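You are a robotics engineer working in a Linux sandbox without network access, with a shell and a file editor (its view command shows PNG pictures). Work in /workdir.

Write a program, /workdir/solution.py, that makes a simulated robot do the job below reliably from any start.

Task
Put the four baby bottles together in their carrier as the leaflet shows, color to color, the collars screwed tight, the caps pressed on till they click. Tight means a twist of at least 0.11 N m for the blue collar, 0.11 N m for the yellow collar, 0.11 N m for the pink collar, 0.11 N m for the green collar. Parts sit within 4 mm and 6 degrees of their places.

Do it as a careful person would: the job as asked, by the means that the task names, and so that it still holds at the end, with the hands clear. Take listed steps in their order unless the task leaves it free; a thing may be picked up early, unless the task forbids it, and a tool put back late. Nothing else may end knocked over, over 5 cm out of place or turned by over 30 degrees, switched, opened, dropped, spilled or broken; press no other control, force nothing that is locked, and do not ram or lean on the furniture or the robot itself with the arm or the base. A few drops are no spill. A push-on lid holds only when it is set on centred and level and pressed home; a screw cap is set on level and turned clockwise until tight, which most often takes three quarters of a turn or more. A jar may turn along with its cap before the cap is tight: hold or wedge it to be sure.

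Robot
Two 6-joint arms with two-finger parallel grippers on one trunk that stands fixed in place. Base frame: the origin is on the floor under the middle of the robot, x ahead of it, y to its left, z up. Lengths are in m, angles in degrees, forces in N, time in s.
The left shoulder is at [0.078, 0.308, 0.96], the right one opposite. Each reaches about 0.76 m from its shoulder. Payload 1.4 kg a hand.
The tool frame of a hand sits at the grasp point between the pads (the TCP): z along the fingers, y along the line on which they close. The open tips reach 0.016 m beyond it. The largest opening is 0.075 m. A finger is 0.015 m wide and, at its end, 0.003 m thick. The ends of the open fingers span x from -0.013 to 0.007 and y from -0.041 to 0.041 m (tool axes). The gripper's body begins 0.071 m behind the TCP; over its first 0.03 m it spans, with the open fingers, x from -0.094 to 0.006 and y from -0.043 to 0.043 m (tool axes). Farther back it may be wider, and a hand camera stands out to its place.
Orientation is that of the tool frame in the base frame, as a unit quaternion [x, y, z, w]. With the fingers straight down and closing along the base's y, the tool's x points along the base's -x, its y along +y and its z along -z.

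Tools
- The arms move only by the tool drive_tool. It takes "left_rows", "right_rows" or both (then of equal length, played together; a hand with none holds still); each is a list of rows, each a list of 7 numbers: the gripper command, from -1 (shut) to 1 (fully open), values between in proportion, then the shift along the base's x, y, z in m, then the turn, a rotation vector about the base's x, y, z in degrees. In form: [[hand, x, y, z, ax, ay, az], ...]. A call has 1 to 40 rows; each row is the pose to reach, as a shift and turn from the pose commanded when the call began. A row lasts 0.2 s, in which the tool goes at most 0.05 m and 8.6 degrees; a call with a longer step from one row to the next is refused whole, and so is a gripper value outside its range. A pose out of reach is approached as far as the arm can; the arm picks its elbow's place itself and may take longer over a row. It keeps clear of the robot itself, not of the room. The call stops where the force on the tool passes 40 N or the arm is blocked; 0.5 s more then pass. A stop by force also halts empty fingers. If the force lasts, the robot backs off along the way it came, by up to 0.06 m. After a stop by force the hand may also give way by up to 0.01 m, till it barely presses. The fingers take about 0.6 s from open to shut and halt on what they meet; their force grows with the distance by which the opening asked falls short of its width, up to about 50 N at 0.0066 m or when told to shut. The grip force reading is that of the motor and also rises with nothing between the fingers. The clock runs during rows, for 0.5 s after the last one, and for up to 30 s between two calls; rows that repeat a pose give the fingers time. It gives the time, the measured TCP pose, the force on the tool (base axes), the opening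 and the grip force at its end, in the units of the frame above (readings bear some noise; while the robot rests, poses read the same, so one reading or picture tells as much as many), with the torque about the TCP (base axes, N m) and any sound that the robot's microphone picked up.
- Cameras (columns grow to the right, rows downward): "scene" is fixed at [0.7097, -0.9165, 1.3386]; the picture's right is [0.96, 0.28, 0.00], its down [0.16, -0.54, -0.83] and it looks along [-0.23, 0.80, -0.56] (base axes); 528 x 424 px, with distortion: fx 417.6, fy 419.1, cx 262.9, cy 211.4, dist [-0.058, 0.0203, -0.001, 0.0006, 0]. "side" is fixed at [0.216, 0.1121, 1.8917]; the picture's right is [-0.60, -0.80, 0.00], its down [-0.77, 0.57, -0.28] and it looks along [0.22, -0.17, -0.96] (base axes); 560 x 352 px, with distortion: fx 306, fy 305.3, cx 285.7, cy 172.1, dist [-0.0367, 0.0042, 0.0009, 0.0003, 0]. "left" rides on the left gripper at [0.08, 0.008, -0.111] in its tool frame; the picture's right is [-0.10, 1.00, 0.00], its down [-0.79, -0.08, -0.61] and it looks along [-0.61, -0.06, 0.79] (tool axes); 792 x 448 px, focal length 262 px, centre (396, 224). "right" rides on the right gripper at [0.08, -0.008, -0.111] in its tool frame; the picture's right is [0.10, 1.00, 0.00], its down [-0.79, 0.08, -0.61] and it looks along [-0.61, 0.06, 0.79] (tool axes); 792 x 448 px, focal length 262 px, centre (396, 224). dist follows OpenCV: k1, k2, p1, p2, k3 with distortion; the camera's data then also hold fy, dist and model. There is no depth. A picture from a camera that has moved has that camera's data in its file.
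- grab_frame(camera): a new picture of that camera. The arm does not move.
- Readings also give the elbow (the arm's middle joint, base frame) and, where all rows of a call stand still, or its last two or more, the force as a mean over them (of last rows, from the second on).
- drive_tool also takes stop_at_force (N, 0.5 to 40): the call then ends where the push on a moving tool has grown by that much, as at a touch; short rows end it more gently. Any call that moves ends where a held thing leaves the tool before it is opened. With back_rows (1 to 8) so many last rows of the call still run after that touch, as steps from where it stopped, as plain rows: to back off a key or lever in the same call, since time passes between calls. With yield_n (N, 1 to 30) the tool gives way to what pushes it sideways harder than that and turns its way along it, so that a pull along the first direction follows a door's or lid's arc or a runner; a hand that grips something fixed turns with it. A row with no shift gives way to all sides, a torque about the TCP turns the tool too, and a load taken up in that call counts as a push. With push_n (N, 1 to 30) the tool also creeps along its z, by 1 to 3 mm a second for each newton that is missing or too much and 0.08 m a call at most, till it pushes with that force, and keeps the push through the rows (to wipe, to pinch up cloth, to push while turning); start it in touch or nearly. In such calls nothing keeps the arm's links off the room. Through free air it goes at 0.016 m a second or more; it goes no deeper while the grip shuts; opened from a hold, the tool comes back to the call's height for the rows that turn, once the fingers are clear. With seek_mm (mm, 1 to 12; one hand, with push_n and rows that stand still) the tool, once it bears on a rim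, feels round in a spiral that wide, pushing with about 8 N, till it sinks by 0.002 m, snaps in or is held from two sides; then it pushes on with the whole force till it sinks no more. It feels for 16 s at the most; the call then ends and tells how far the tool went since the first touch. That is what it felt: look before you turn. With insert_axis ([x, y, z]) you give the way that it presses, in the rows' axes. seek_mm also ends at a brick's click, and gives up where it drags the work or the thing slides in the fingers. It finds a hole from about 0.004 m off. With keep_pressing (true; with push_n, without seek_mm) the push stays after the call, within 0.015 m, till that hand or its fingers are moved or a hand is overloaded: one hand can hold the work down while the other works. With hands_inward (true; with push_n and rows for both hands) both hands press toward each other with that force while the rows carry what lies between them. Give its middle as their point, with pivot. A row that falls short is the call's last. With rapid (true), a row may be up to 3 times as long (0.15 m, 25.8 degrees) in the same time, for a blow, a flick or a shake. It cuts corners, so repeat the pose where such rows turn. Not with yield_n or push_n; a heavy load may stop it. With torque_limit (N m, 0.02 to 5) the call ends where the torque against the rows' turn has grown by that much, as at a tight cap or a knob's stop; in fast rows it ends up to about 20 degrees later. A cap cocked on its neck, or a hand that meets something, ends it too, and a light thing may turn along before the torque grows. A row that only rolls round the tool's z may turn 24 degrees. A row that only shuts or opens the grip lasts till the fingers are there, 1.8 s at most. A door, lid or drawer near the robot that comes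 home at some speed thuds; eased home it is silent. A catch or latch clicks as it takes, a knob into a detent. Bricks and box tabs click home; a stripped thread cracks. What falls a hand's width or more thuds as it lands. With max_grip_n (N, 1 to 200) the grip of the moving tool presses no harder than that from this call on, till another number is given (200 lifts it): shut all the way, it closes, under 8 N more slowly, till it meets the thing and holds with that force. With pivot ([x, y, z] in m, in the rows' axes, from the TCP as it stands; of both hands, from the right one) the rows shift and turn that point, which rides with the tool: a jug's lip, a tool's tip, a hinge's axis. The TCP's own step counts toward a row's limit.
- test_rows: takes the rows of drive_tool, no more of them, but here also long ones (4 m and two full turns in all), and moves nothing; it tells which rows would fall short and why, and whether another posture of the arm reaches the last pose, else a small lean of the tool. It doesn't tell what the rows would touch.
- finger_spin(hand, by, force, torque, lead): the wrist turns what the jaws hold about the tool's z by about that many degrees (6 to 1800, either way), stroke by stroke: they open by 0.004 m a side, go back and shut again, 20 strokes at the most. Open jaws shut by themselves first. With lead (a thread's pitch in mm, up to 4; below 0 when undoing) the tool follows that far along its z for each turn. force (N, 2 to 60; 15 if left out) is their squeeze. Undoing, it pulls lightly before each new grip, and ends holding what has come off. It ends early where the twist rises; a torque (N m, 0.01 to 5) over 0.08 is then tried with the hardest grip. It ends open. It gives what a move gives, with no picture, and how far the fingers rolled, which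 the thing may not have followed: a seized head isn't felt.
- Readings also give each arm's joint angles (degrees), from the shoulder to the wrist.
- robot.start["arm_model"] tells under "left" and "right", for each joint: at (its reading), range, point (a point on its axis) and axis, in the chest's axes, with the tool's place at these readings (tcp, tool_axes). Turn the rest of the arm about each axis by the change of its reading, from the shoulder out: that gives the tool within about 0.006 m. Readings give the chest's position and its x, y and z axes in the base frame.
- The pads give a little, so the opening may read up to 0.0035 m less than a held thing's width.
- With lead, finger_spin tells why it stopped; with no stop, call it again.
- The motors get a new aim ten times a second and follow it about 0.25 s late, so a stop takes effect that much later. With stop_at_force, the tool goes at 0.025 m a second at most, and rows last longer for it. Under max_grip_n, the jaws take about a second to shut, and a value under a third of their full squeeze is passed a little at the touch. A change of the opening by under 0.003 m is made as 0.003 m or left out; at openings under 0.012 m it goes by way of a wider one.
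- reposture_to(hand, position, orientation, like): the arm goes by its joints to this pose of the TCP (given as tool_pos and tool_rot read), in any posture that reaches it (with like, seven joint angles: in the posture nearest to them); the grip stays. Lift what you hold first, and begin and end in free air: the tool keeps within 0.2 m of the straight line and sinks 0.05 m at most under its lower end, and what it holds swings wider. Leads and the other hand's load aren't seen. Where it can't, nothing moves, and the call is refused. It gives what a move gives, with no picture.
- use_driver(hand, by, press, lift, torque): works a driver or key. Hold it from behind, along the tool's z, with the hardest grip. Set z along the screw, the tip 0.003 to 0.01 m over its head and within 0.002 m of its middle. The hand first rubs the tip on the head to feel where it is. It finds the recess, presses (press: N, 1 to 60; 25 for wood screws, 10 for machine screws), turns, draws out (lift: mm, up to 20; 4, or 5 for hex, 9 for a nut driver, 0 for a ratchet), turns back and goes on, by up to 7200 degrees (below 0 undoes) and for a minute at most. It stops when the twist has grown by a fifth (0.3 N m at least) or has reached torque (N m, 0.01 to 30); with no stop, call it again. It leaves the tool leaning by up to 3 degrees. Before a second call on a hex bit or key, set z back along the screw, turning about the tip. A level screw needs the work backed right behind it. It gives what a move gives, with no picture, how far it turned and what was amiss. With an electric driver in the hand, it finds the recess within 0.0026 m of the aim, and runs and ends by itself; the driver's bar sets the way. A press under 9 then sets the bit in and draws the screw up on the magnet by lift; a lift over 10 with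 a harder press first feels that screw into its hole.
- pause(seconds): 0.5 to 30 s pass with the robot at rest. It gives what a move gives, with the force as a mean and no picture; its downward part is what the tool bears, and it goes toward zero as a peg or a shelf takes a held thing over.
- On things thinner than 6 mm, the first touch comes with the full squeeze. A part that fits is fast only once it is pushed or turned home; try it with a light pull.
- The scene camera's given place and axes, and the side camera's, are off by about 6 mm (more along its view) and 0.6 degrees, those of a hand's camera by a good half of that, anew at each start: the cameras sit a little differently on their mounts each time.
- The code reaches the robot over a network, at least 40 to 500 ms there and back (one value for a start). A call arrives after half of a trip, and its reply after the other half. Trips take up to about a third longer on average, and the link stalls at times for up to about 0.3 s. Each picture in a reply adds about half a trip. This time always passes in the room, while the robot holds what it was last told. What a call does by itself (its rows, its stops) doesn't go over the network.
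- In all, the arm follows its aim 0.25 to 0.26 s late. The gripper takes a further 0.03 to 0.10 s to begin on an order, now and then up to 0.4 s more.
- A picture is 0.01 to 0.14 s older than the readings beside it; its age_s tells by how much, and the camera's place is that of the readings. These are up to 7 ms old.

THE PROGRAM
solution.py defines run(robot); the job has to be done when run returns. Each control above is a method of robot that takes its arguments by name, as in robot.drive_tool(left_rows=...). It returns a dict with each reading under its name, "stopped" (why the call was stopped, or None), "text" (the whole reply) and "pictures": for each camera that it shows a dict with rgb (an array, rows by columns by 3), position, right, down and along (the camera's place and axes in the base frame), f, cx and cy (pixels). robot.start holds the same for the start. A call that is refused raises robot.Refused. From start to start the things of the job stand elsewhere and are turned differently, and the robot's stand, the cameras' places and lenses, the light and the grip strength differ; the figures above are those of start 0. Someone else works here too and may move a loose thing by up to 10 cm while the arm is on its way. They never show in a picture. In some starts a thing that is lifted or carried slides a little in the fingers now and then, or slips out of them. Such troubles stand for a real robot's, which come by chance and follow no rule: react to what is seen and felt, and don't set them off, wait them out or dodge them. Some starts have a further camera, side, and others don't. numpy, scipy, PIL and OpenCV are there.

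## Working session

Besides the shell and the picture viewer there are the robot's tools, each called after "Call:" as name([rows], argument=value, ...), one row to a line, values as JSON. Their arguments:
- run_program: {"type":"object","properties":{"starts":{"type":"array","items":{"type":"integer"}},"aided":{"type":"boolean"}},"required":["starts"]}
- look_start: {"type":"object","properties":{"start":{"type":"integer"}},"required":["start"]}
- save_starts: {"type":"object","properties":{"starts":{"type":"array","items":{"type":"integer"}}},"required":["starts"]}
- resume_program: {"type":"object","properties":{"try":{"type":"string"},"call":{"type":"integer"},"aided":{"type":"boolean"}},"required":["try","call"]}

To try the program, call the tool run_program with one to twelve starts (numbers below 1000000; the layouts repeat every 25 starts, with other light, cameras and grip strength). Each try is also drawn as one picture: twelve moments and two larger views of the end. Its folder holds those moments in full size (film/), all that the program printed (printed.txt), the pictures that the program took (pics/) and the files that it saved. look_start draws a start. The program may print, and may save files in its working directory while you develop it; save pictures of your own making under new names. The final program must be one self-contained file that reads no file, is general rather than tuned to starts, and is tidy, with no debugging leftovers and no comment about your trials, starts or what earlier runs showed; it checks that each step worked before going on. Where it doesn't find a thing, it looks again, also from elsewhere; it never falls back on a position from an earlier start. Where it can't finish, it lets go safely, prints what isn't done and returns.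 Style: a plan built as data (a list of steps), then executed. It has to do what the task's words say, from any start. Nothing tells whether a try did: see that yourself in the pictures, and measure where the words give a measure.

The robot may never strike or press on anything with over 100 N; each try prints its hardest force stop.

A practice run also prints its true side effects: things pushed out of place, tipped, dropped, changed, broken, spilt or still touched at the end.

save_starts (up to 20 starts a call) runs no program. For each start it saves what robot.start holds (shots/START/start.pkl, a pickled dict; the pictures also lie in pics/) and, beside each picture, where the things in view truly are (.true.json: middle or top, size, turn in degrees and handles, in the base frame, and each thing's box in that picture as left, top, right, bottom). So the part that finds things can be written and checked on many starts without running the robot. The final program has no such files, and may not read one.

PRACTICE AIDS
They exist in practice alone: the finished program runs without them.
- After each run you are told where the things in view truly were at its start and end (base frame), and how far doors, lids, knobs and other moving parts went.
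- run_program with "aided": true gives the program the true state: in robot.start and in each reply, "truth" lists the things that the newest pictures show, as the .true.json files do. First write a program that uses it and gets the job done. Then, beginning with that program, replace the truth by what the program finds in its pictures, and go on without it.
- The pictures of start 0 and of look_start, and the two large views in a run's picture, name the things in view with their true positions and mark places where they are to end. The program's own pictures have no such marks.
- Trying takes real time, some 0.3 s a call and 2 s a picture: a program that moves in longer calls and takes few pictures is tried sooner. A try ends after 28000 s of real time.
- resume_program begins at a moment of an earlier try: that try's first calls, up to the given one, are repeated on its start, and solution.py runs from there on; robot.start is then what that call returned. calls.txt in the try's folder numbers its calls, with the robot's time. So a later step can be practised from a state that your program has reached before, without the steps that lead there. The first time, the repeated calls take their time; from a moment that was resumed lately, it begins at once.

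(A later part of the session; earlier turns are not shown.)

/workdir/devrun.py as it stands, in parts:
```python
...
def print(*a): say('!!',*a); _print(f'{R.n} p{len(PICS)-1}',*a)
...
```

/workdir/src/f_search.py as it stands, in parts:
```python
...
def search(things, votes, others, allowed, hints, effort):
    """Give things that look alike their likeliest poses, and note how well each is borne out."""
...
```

```bash
cd /workdir && export OMP_NUM_THREADS=1 && cat > t51.py <<'E'
import re,glob,sys
kind=sys.argv[1]
for run in sorted(glob.glob('runs/0'+sys.argv[2]+'_start*')):
    L=open(run+'/detail.txt').read().split('\n')
    for i,l in enumerate(L):
        if ' take ' in l and kind in l:
            o=re.sub(r'\s+',' ',re.sub(r'lane.*|take \w+ \w+|t\d+ ','',l))
            for m in L[i+1:i+7]:
                if 'take' in m or 'lay' in m or 'CLEAR' in m: break
                if 'shut' in m: o+=' '+re.search(r'shut \S+ \S+',m)[0]
                if 'slid' in m: o+=' '+re.sub(r'\s+',' ',re.search(r'miss\[.*?\]',m)[0])
                if 'sight' in m: o+=' '+re.sub(r'\s+',' ',(re.search(r'T\[.*',m) or [''])[0])
                if 'hold' in m and '!!' not in m: o+=' hold '+re.sub(r'\s+',' ',re.search(r's0.\d+',m)[0]+re.search(r' d\[.*?a\S+',m)[0])
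                if '!!' in m: o+=' FAIL'
            print(run[5:8],run[-3:],o)
E
python t51.py nipple 2[89] | awk '{for(i=1;i<=NF;i++) if($i=="shut" && ($(i+1)<24 || $(i+1)>29)) print}' | cut -c1-220
```

```text
028 114 561 p188 right cost0.4 w27 lean0 at[ 458.5 -279.1 765.4] til T[-1.9 1. 0.2] tilt 20/18 miss[-1.2 -0.5 -0.4] shut 14.4 f15.8 hold s0.33 d[-1.4 0.3 1. ] a15.1 FAIL
028 115 294 p91 right cost0.7 w27 lean45 at[ 581.7 -179.1 767.3] til T[-2. -0.3 0. ] tilt 28/30 miss[-2.5 0.7 -1.8] shut 21.5 f5.8 hold s0.52 d[-1.1 0.2 0.5] a4.0
028 115 313 p96 left cost1.2 w27 lean-45 at[ 240.4 -179.5 766.9] til T[-3.7 -1. 0.8] tilt 31/30 miss[-2.1 3.3 -3.6] shut 31.2 f6.8 hold s0.69 d[-0.7 -2.1 -3.3] a8.3
028 118 438 p153 right cost2.2 w11 lean52 at[ 717.3 -231.8 761. ] til T[-2.6 -0.4 -0.7] tilt 0/0 miss[-1.6 -0.6 -2.4] shut 10.5 f7.3 hold s0.44 d[ 0.4 0.3 -0.5] a1.7
029 122 304 p104 right cost0.0 w28 lean0 at[ 367.3 -308.6 770. ] til T[ 1.7 0.6 -0.4] tilt 0/0 miss[-1.1 -0.7 -0.7] shut 34.7 f7.7 FAIL
029 122 427 p148 right cost0.8 w28 lean52 at[ 636.6 -268.8 766.9] til T[ 0.8 -0.8 0.4] tilt 23/24 miss[-2.5 -0.1 -2.5] shut 15.0 f7.0 FAIL
029 122 494 p177 right cost4.8 w28 lean-60 at[ 543.2 -368.2 759.7] til T[-1. -0.6 -0.9] tilt 108/109 miss[0.2 1.4 4. ] shut 35.7 f5.2 FAIL
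029 123 323 p96 right cost0.1 w28 lean0 at[ 514.1 -221.4 765.3] til T[-0.5 -0.3 0.7] tilt 15/16 miss[-2.4 -1.3 -3.3] shut 14.6 f7.3 FAIL
029 123 390 p125 right cost3.3 w28 lean98 at[ 462.5 -344.8 759.7] til T[-2.4 2. 0. ] tilt 110/109 miss[-3.6 -0.5 -2.1] shut 15.1 f6.3 FAIL
029 123 457 p154 right cost5.7 w28 lean98 at[ 457.7 -342. 759.7] til T[-1.2 1.5 0.1] tilt 110/109 miss[-2.1 1.2 -1.9] shut 15.4 f6.4 FAIL
029 123 524 p183 right cost7.2 w28 lean90 at[ 456.7 -339.4 759.7] til T[-1.8 1.8 -0.2] tilt 111/109 miss[0.8 2.8 1.4] shut 19.6 f7.4 FAIL
029 123 591 p212 right cost6.4 w28 lean82 at[ 392.3 -462.7 762.8] til T[-2.6 1.9 2.5] tilt 103/110 miss[-13.8 -1.5 26.2] shut 0.0 f24.5 FAIL
029 124 324 p111 right cost0.0 w28 lean0 at[ 354.5 -360.4 770. ] til T[ 0.1 -0.7 -0.7] tilt 0/0 miss[-1.1 -0.9 -0.8] shut 34.8 f6.7 FAIL
029 126 292 p90 right cost0.5 w28 lean45 at[ 588.7 -268. 767. ] til T[-2. -1.1 -1.8] tilt 25/26 miss[-0.1 -1.2 0.4] shut 20.8 f5.2 hold s0.51 d[-0.2 -0.5 3.7] a5.9
029 126 315 p97 right cost1.1 w28 lean-38 at[ 242.5 -254.8 766.2] til T[-3. 0.6 0.9] tilt 30/21 miss[-3. 0.3 -0. ] shut 15.4 f5.9 FAIL
029 126 381 p126 right cost1.0 w28 lean-30 at[ 243.8 -254.8 766. ] til T[0.9 0.8 0.5] tilt 20/21 miss[ 0.5 -0.5 0.2] shut 15.2 f7.0 FAIL
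029 126 446 p155 right cost3.0 w28 lean82 at[ 335.7 -331.4 766.6] til T[-0.7 0.3 1.1] tilt 92/91 miss[ 0.7 -0.1 1. ] shut 15.4 f5.5 FAIL
029 126 511 p184 right cost3.9 w28 lean82 at[ 336.3 -331.8 766.7] til T[-1.9 0.4 1. ] tilt 92/91 miss[-0.9 -0.7 0.4] shut 20.4 f6.9 hold s0.34 d[-3. 2. 1.3] a3.4
029 126 585 p215 left cost1.5 w28 lean-60 at[428.5 -86.2 750.7] til T[-2.1 -0.8 -1.4] tilt 109/109 miss[-0.4 1.4 -1.7] shut 15.6 f5.9 FAIL
029 126 651 p244 left cost3.0 w28 lean-60 at[428.3 -90.4 750.7] til T[-1.9 -0.9 -1.3] tilt 108/109 miss[-0.1 -0.2 0.8] shut 15.6 f5.9 FAIL
029 131 301 p105 right cost0.0 w28 lean0 at[ 343.1 -249.9 767.4] til T[-0.6 0.9 0.6] tilt 21/21 miss[-0.7 0.5 -0.6] shut 16.2 f9.5 FAIL
029 131 367 p134 right cost0.1 w28 lean0 at[ 344.4 -247.9 767.8] til T[-0.4 0.9 1. ] tilt 21/20 miss[ 0.3 -0. 0.2] shut 17.5 f6.1 FAIL
029 131 485 p178 right cost0.9 w28 lean60 at[ 678.2 -244.8 769.9] til T[-4.5 -2.8 0.6] tilt 22/23 miss[-0.7 -1. 0.2] shut 34.8 f5.9 FAIL
029 131 551 p207 right cost1.0 w28 lean60 at[ 680.3 -246.4 769.1] til T[-4.6 0.1 -0.7] tilt 22/22 miss[-2.6 1.8 -3.4] shut 34.6 f6.6 FAIL
029 131 617 p236 right cost1.2 w28 lean60 at[ 681.9 -246.6 768.4] til T[-4.6 1.9 -1.5] tilt 20/21 miss[-0.4 -0.2 0. ] shut 21.6 f4.1 hold s0.72 d[-3.2 0.4 6.2] a3.7
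029 135 333 p112 left cost0.1 w28 lean15 at[ 306.9 -155. 770. ] til T[-2.3 -0.2 -0.4] tilt 0/0 miss[-0. 5.2 -4. ] shut 32.7 f7.2 hold s0.28 d[-1.6 0.1 0.6] a8.0 FAIL
029 135 445 p152 right cost0.0 w28 lean0 at[ 487.7 -366.8 761. ] til T[-1.2 0.4 0.4] tilt 0/0 miss[-0.7 -0.1 -1.7] shut 35.3 f7.9 FAIL
029 135 531 p186 right cost0.0 w28 lean0 at[ 488. -367. 761.] til T[-1.8 -0.2 0.4] tilt 0/0 miss[-1.4 0.4 -0.2] shut 35.0 f6.8 FAIL
029 139 361 p121 right cost0.4 w28 lean0 at[ 458.5 -278.7 765.8] til T[-1.8 0.8 -0.3] tilt 19/18 miss[-0.8 -0.3 -0.3] shut 15.1 f7.2 FAIL
029 139 426 p150 right cost0.5 w28 lean38 at[ 456.4 -280.3 765.9] til T[-0.7 0.3 -0.1] tilt 18/20 miss[-0. -0.4 -0. ] shut 15.6 f5.9 FAIL
029 139 492 p179 right cost0.7 w28 lean45 at[ 451.8 -280.1 765.8] til T[0.5 0.1 0.1] tilt 19/20 miss[-1.1 1.4 -0.7] shut 15.3 f5.7 FAIL
029 139 558 p208 right cost0.8 w28 lean-30 at[ 449.9 -279.6 765.6] til T[-2. 0.9 0.1] tilt 17/20 miss[-1.4 0. -2. ] shut 15.6 f5.9 FAIL
029 139 626 p238 right cost0.9 w28 lean-30 at[ 450.4 -278.6 766.7] til T[-0.8 0.9 0.6] tilt 22/20 miss[-0.5 0.1 0.3] shut 16.1 f4.9 FAIL
029 144 376 p124 right cost1.1 w28 lean45 at[ 701.9 -351.6 761. ] til T[2.6 0.1 0.7] tilt 0/0 miss[-1. 1.4 -3.1] shut 34.8 f6.3 FAIL
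029 144 443 p153 right cost2.2 w11 lean52 at[ 704.5 -351.8 761. ] til T[1.2 0.9 0.5] tilt 0/0 miss[-0.7 -0.9 -1. ] shut 11.4 f3.8 hold s0.51 d[-1. 0.3 -0.3] a2.1
```

```bash
cd /workdir; wc -l src/*.py
```

```text
   176 src/a_base.py
   309 src/b_arm.py
   143 src/c_calib.py
   207 src/d_shapes.py
    11 src/debug.py
   135 src/e_fit.py
   292 src/f_search.py
   165 src/g_plan.py
   268 src/h_moves.py
   261 src/i_world.py
   381 src/j_skills.py
    90 src/k_run.py
     8 src/tmp_mask.py
  2446 total
```

```bash
cd /workdir; cat src/j_skills.py
```

```text
# ---------------------------------------------------------------- skills

# For the left arm (the right one mirrors them): the tool's position, heading, lean and roll.
SURVEY = (((0.30, 0.47, 0.95), 25, 0, 25), ((0.28, 0.51, 0.96), -25, 0, -35), ((0.42, 0.51, 1.06), 65, 25, 80),
          ((0.24, 0.30, 1.00), -20, 30, 95), ((0.34, 0.08, 0.97), -40, 40, 65), ((0.37, 0.21, 0.97), -100, 45, -30),
          ((0.41, 0.02, 0.96), -90, 20, -10), ((0.49, 0.31, 0.96), -30, 45, -30), ((0.45, 0.02, 1.02), -10, 25, -45),
          ((0.45, 0.05, 0.96), -5, 40, -30), ((0.31, 0.14, 0.98), -15, 45, -85), ((0.44, 0.35, 0.95), 5, 0, -65),
          ((0.40, 0.56, 0.96), 25, 10, -30), ((0.44, 0.58, 0.95), 0, 35, -5))
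SQUEEZE = {"carrier": 45, "bottle": 15, "tube": 12, "nipple": 6, "collar": 15, "cap": 12}
# A part that stays so far over its seat (mm) has caught on something.
CAUGHT = {"bottle": 5, "tube": 5, "nipple": 5.5, "collar": 4, "cap": 2.8}
MARGINS = np.array([4, 2, 0.5, -1.5, -3]) * MM
STIR = np.linspace(0, 2 * np.pi, 9)
NOTCH = 6 * DEG
THREAD = 720 * DEG
TIGHT = 0.135
MOST_IDLE = 0.09
HARDEST = 60
SLIP = 12 * MM
PRESSES = (22, 31)


class Hands:
    """What the arms can do with the things. Only one arm at a time is away from its parking place."""

    def __init__(self, robot):
        self.arms = [Arm(robot, name) for name in ("left", "right")]
        self.world = Workplace(self.arms)
        self.out, self.goal, self.margin, self.surveys = None, None, MARGINS[0], 0

    # ------------------------------------------------------------ getting about and looking

    def park(self):
        if self.out:
            self.out.follow(self.world.route(self.out, self.out.parked, self.out.opening))
            self.out = None

    def travel(self, arm, pose, opening=None):
        if self.out is not arm:
            self.park()
        q, room = arm.solve(pose)
        if room < -1 * DEG:
            raise Hindered(f"a pose is out of the {arm.name} arm's reach")
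        self.out, self.goal = arm, pose
        arm.follow(self.world.route(arm, q, max(arm.opening, opening or 0)), opening=opening)

    def survey(self):
        """Pictures of the whole table from both hands, each time from somewhat other places."""
        views, random = [], np.random.default_rng(self.surveys)
        for arm in sorted(self.arms, key=lambda arm: arm is not self.out):
            for (x, y, z), yaw, pitch, roll in SURVEY:
                pose = tool_pose((x, y * arm.side, z), yaw * arm.side, pitch, roll * arm.side)
                other = nudged(pose, random.uniform([-0.03, -0.04, 0], [0.02, 0.04, 0.02]), random.normal(0, 8 * DEG) * UP)
                with suppress(Hindered):
                    self.travel(arm, other if self.surveys and arm.solve(other)[1] > 3 * DEG else pose, FULL_OPEN)
                    views.append(arm.look())
        self.park()
        self.surveys += 1
        return views

    def looks(self, thing):
        """Pictures of a thing, each from a new side."""
        for arm in sorted(self.arms, key=lambda arm: arm is not self.out):
            for pose in islice(self.world.viewpoints(arm, thing), 3):
                with suppress(Hindered):
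                    self.travel(arm, pose, FULL_OPEN)
                    yield arm.look()

    def check_seat(self, part, colour, views, leniency=1.0):
        """See that a part sits on its seat; while the views leave a doubt, look from other sides."""
        more = islice(self.looks(part), 3)
        while not self.world.sits(part, colour, views, leniency):
            if not (view := next(more, None)):
                raise Failed(f"the {part} does not sit right")
            views = views + [view]

    # ------------------------------------------------------------ mishaps

    def get_clear(self):
        """Draw back from whatever went wrong, and put down what is still held."""
        arm = self.out
        if arm and arm.load:
            arm.shut(SQUEEZE[arm.load.kind])
            if arm.opening < 3 * MM:
                arm.load.pose, arm.load = None, None
        if arm:
            self.back_off(arm)
        if arm and arm.astray:
            arm.resync()
        if arm and arm.load:
            self.set_aside(arm)

    def back_off(self, arm):
        """Raise the hand till it has room; empty fingers open first."""
        if not arm.load and arm.grip == -1:
            arm.open_to(min(arm.opening + 0.012, FULL_OPEN))
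        q, room = arm.solve(shift(z=np.arange(0, 0.15, 0.01)) @ arm.pose)
        reached = np.logical_and.accumulate(np.r_[True, room[1:] > -0.5 * DEG])
        top = np.minimum(self.world.travel_room(arm, q[reached], arm.opening), 0.015).argmax()
        if top:
            arm.follow(q[1:top + 1], 0.4)

    def set_aside(self, arm):
        """Put the load down wherever there is room, even if it cannot be seen well."""
        grasp = present_grasp(arm)
        for leaning_too, margin in product((False, True), MARGINS[::2]):
            for _, spot in resting_spots(self.world, arm.load, leaning_too):
                stop = stop_at(self.world, arm, arm.load, spot, grasp, margin)
                if stop:
                    self.travel(arm, stop.hover)
                    arm.slide(nudged(stop.pose, 0.01 * unit(stop.lane)), 0.3)
                    arm.slide(stop.pose, 0.12, learn=False)
                    return self.release(arm, stop, stop.pose @ arm.hold)
        raise Failed(f"there is no room to put down the {arm.load}")

    # ------------------------------------------------------------ picking and placing

    def ends(self, thing, spot):
        return End(self.world, thing, spot, self.margin)

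    def take(self, move):
        """Look at a thing from close by, grip it and lift it."""
        arm, thing, stop, world = move.arm, move.thing, move.stop, self.world
        self.travel(arm, stop.hover, stop.opening)
        hold, axis = invert(stop.pose) @ thing.pose, thing.pose[:3, 2].copy()
        world.sight(thing, [arm.look()])
        pose = thing.pose @ invert(hold)
        if np.linalg.norm(pose[:3, 3] - stop.pose[:3, 3]) > 6 * MM or angle_between(thing.pose[:3, 2], axis) > 6 * DEG:
            world.move(thing, world.grounded(thing))
            raise Hindered(f"the {thing} lies a little differently")
        hover, near = nudged(pose, stop.lane), nudged(pose, 0.018 * unit(stop.lane))
        arm.follow(arm.line(hover) + arm.line(near, hover), 0.45)
        arm.settle(near, 1.5 * MM, tries=1, onward=pose)
        arm.slide(pose, 0.15)
        arm.settle(pose, 2.2 * MM, tries=1)
        arm.shut(SQUEEZE[thing.kind])
        if not max(move.grasp.width - 8 * MM, 2.5 * MM) < arm.opening < move.grasp.width + 5 * MM:
            raise Failed(f"the fingers did not get hold of the {thing}")
        arm.load, arm.width = thing, move.grasp.width
        arm.hold = shift(*(invert(arm.pose) @ pose)[:3, 3] * [1, 0, 1]) @ hold
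        world.fast.discard(thing)
        arm.slide(hover, 0.4)
        world.sight_load(arm, arm.look())

    def aim(self, arm, spot):
        """Look at the load and at what it goes onto, or at the carrier if that is hidden."""
        view = arm.look()
        self.world.sight_load(arm, view)
        if spot.base and not self.world.sight(spot.base[0], [view]):
            self.world.sight(spot.base[-1], [view])

    def lay(self, arm, spot):
        """Bring the load over a spot, set it down there, let go and draw back."""
        thing = arm.load
        for _ in range(3):
            stop = next(filter(None, (stop_at(self.world, arm, thing, spot, present_grasp(arm), margin)
                                      for margin in self.margin - np.array([0, 2, 4.5]) * MM)), None)
            if stop is None:
                raise Hindered(f"the {thing} cannot be set down as it is held")
            spin = invert(spot.pose) @ stop.pose @ arm.hold
            self.travel(arm, stop.hover)
            self.aim(arm, spot)
            change = invert(stop.pose) @ spot.pose @ spin @ invert(arm.hold)
            if np.linalg.norm(change[:3, 3]) < 5 * MM and np.linalg.norm(rotvec_of(change)) < 4 * DEG:
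                break

        def tool(height):
            return nudged(spot.pose @ spin @ invert(arm.hold), unit(stop.lane) * height)

        top = np.linalg.norm(stop.lane)
        entry = min(top, DEPTHS[thing.kind][1] * MM) if spot.base else 0.012
        arm.follow(arm.line(tool(top)) + arm.line(tool(entry), tool(top)), 0.35)
        if spot.base:
            self.insert(arm, spot, tool, entry)
        else:
            arm.settle(tool(entry), 1.5 * MM, tries=1, onward=tool(0))
            arm.slide(tool(-2 * MM), 0.12, learn=False)
        self.release(arm, stop, spot.pose @ spin)

    def insert(self, arm, spot, tool, entry):
        """Lower the load onto its seat, stirring it a little where it catches."""
        def rise():
            return (invert(spot.pose) @ arm.pose @ arm.hold)[2, 3]

        for _ in range(3):
            self.aim(arm, spot)
            arm.settle(tool(entry), tries=2, onward=tool(0))
            arm.slide(tool(-4 * MM), 0.12, learn=False)
            for radius in (1.5 * MM, 3 * MM):
                if rise() > 2.2 * MM:
                    circle = shift(*radius * np.array([np.cos(STIR), np.sin(STIR)])) @ tool(-5 * MM)
                    arm.follow(arm.solve(np.r_[circle, [tool(-5 * MM)]])[0], 0.04, learn=False)
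            if rise() < CAUGHT[arm.load.kind] * MM:
                return
            arm.slide(tool(entry), 0.25, learn=False)
        raise Failed(f"the {arm.load} does not go onto its seat")

    def release(self, arm, stop, pose):
        """Leave the load at a pose and draw back along the lane."""
        hover = nudged(arm.pose, stop.lane)
        arm.open_to(stop.opening)
        self.world.move(arm.load, pose)
        arm.load = None
        arm.slide(hover, 0.4)

    def shunt(self, move, spot):
        """Put a thing down somewhere else, and see how it came to rest."""
        self.take(move)
        self.lay(move.arm, spot)
        self.world.sight(move.thing, [move.arm.look()])
        self.world.move(move.thing, self.world.grounded(move.thing))

    # ------------------------------------------------------------ working on a bottle

    def hover_over(self, arm, bottle, pose, opening):
        """Come to hover over a pose (the bottle's axes) and look at the bottle; returns the lane."""
        heights = np.arange(0.03, 0.075, 0.01)
        rooms = arm.solve(bottle.pose @ shift(z=heights) @ pose)[1]
        lane = heights[np.argmax(np.minimum(rooms, 3 * DEG) + 0.01 * heights)] * UP
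        self.travel(arm, nudged(bottle.pose @ pose, lane), opening)
        self.world.sight(bottle, [arm.look()])
        return lane

    def stroke(self, stack, pushes):
        """The arm, and the tool's poses on the bottle a notch apart, for the longest clockwise turn of a collar."""
        options, count = [], round(2 * np.pi / NOTCH)
        for arm, lean in product(self.arms, (0, 7.5, 15, 22.5)):
            grip = leaning(lean, (SEATS["collar"][1] + 3.5 + 3 * np.sin(lean * DEG)) * MM)
            poses = turn(2, -np.arange(count) * NOTCH) @ grip
            (q, room), (_, above), (sunk, _) = (arm.solve(stack[0].pose @ shift(z=z) @ poses) for z in (0, 0.03, -SLIP))
            clear = np.min(self.world.clearance(arm, q, 0.06, stack[-1], stack)
                           + self.world.clearance(arm, sunk, 0.05, stack[-1], stack)[:1], 0)
            good = (room > 3 * DEG) & (above > 0) & (clear > self.margin - 3 * MM)
            for push in pushes:
                good &= self.world.can_push(arm, stack[0].pose @ poses, 0.05, push)
            runs = [np.logical_and.accumulate(np.roll(good, -first)).sum() for first in range(count)]
            options.append((max(runs) - lean / 2, arm, np.roll(poses, -np.argmax(runs), 0)[:max(runs)]))
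        _, arm, poses = max(options, key=itemgetter(0))
        if len(poses) < 7:
            raise Cramped(f"no hand has room to turn the {stack[-1]}")
        return arm, poses

    def tighten(self, arm, poses, pushes):
        """Turn a collar stroke by stroke till its twist rises; returns that twist and the notch at which it ended.

        The first push keeps the bottle from turning along on the way, the second once the thread is used up."""
        turned, idle, twists = 0.0, [], []
        while True:
            arm.shut(HARDEST)
            if abs(arm.opening - 2 * SHAPES["collar"].radius) > 5 * MM:
                raise Failed("the fingers did not get hold of the collar")
            push, notch, twist, slipped = pushes[0], 0, 0.0, False
            arm.bear(poses[[0] * 4], np.outer([0.35, 0.7, 1, 1], push))
            while notch < len(poses) - 1 and twist < TIGHT and not slipped:
                late = turned > THREAD
                push, part = pushes[int(late)], poses[notch:notch + (7 if late or turned < THREAD / 3 else 12)]
                arm.bear(np.r_[part, part[-1:]], push)
                miss = (arm.pose - part[-1])[:3, 3]
                if np.hypot(*miss[:2]) > (15 if late else 10) * MM or abs(arm.moment[2]) > 0.5:
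                    raise Failed("the hand met something as it turned")
                slipped = -miss[2] > (SLIP if late else 0.75 * SLIP)
                notch, turned = notch + len(part) - 1, turned + (len(part) - 1) * NOTCH
                (twists if late else idle).append(arm.moment[2])
                twist = np.mean(twists[-3:]) - min(np.median(idle[:8]), MOST_IDLE) if len(twists) >= 3 else 0.0
            arm.bear(poses[[notch] * 4], np.outer([0.65, 0.3, 0, 0], push))
            arm.open_to(0.06)
            if twist >= TIGHT or turned > 2 * THREAD:
                return twist, notch
            arm.follow(arm.solve(poses[notch::-1])[0])

    # ------------------------------------------------------------ the steps of the plan

    def explore(self, kind, colour):
        """Calibrate the arms and find the things."""
        for arm in self.arms:
            arm.follow([arm.parked])
        views = self.survey()
        self.world.learn_room(views, calibrate(self.arms, views))

    def fetch(self, kind, colour):
        """Stand the carrier where both arms work on it well."""
        world = self.world
        if world.carrier.pose is None:
            raise Failed("the carrier is not to be seen")
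        present = carrier_costs(world, world.carrier, world.carrier.pose[None])[0]
        start = self.ends(world.carrier, Spot(world.carrier.pose))
        for cost, spot in carrier_spots(world, world.carrier):
            if cost < present - 1.5 and (move := cheapest_move(start, self.ends(world.carrier, spot))):
                return self.shunt(move, spot)
        if present > 8:
            raise Cramped("the carrier cannot be brought within reach")

    def put(self, kind, colour):
        """Put a part on its seat, if need be after laying it down in a handier way."""
        world, seat = self.world, self.world.seat(kind, colour)
        parts = [part for part in world.loose(kind, colour) if part.pose is not None]
        if not parts or world.carrier.pose is None:
            raise Failed(f"the {kind} or the carrier is not to be seen")
        pairs = [(self.ends(part, world.spot_of(part)), self.ends(part, seat)) for part in parts]
        move = None
        for pair in sorted(pairs, key=lambda pair: least_costs(*pair).min()):
            move = cheapest_move(*pair, move.cost if move else np.inf) or move
        if move is None or move.cost > 7:
            options = (option for pair in pairs for option in islice(shunts(world, *pair, self.margin), 8))
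            first, spot, onward = min(options, key=lambda option: option[0].cost + min(option[2], 20),
                                      default=(None, None, None))
            if first and (move is None or max(first.cost, onward) < move.cost - 1.5):
                self.shunt(first, spot)
                move = cheapest_move(self.ends(first.thing, world.spot_of(first.thing)), self.ends(first.thing, seat))
        if move is None:
            raise Cramped(f"no grasp brings the {kind} to its seat")
        self.take(move)
        move.arm.heard = ""
        self.lay(move.arm, seat)
        move.thing.clicked = move.arm.clicked
        self.check_seat(move.thing, colour, [move.arm.look()])
        world.stacks[colour].append(move.thing)

    def screw(self, kind, colour):
        """Screw a collar tight."""
        world, stack = self.world, self.world.stacks[colour]
        bottle, collar = stack[0], stack[-1]
        along = world.carrier.pose[:3, 0]
        pushes = (-20 * UP, -28 * UP + 6 * along * np.sign((world.carrier.middle - bottle.middle) @ along))
        arm, poses = self.stroke(stack, pushes)
        middle = len(poses) // 2
        lane = self.hover_over(arm, bottle, poses[middle], 0.06)
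        poses = bottle.pose @ poses
        arm.slide(poses[middle], 0.3)
        arm.follow(arm.solve(poses[middle::-1])[0])
        twist, notch = self.tighten(arm, poses, pushes)
        arm.follow(arm.solve(poses[np.linspace(notch, middle, abs(notch - middle) + 1).astype(int)])[0])
        arm.slide(nudged(poses[middle], lane), 0.4)
        if twist >= TIGHT:
            world.fast.add(collar)
        self.check_seat(collar, colour, [arm.look()])
        if twist < TIGHT:
            raise Hindered(f"the {collar} took a twist of only {twist:.2f} N m")

    def press(self, kind, colour):
        """Press on the middle of a cap with the fingertips till it clicks."""
        world, stack, options = self.world, self.world.stacks[colour], []
        bottle, cap = stack[0], stack[-1]
        for arm, lean in product(self.arms, np.arange(0, 38, 7.5)):
            poses = (shift(z=SEATS[kind][0] * MM + cap.shape.height) @ SPINS @ turn(1, np.pi - lean * DEG)
                     @ shift(-6 * MM * (lean > 0), 0, -16.5 * MM))
            costs = np.max([reach_costs(world, arm, bottle.pose @ shift(z=z) @ poses, self.margin)[1]
                            for z in (0, 0.03)], 0)
            clear = world.clearance(arm, arm.solve(bottle.pose @ poses)[0], 0.01, cap, stack)[0]
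            costs += (lean / 30) ** 2 + np.where(clear > self.margin, 0, np.inf)
            costs[~world.can_push(arm, bottle.pose @ poses, 0.01, -PRESSES[-1] * UP)] = np.inf
            options.append((costs.min(), arm, poses[costs.argmin()]))
        cost, arm, pose = min(options, key=itemgetter(0))
        if np.isinf(cost):
            raise Cramped(f"no hand has room to press the {cap}")
        lane = self.hover_over(arm, bottle, pose, 0.03)
        pose = bottle.pose @ pose
        arm.slide(nudged(pose, 8 * MM * UP), 0.35, opening=0.01)
        arm.settle(nudged(pose, 8 * MM * UP), 1.5 * MM, tries=1, onward=pose)
        arm.heard = ""
        arm.slide(pose, 0.1, learn=False)
        for force in PRESSES:
            if not arm.clicked:
                arm.bear(np.array([pose] * 8), np.outer(np.minimum(np.linspace(0.3, 1.3, 8), 1), -force * UP))
        if arm.clicked or cap.clicked:
            world.fast.add(cap)
        arm.bear(np.array([pose] * 4), np.outer([14, 7, 0, 0], -UP))
        arm.slide(nudged(pose, lane), 0.35, opening=0.06)
        self.check_seat(cap, colour, [arm.look()])
        if cap not in world.fast:
            stack.pop()
            raise Hindered(f"the {cap} did not click and has to be set on anew")

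    def inspect(self, kind, colour):
        """See that the finished bottles stand in the carrier as they should."""
        views = list(islice(self.looks(self.world.carrier), 3))
        for colour, stack in self.world.stacks.items():
            for part in stack[:1] + stack[-1:]:
                self.check_seat(part, colour, views, 1.3)
```

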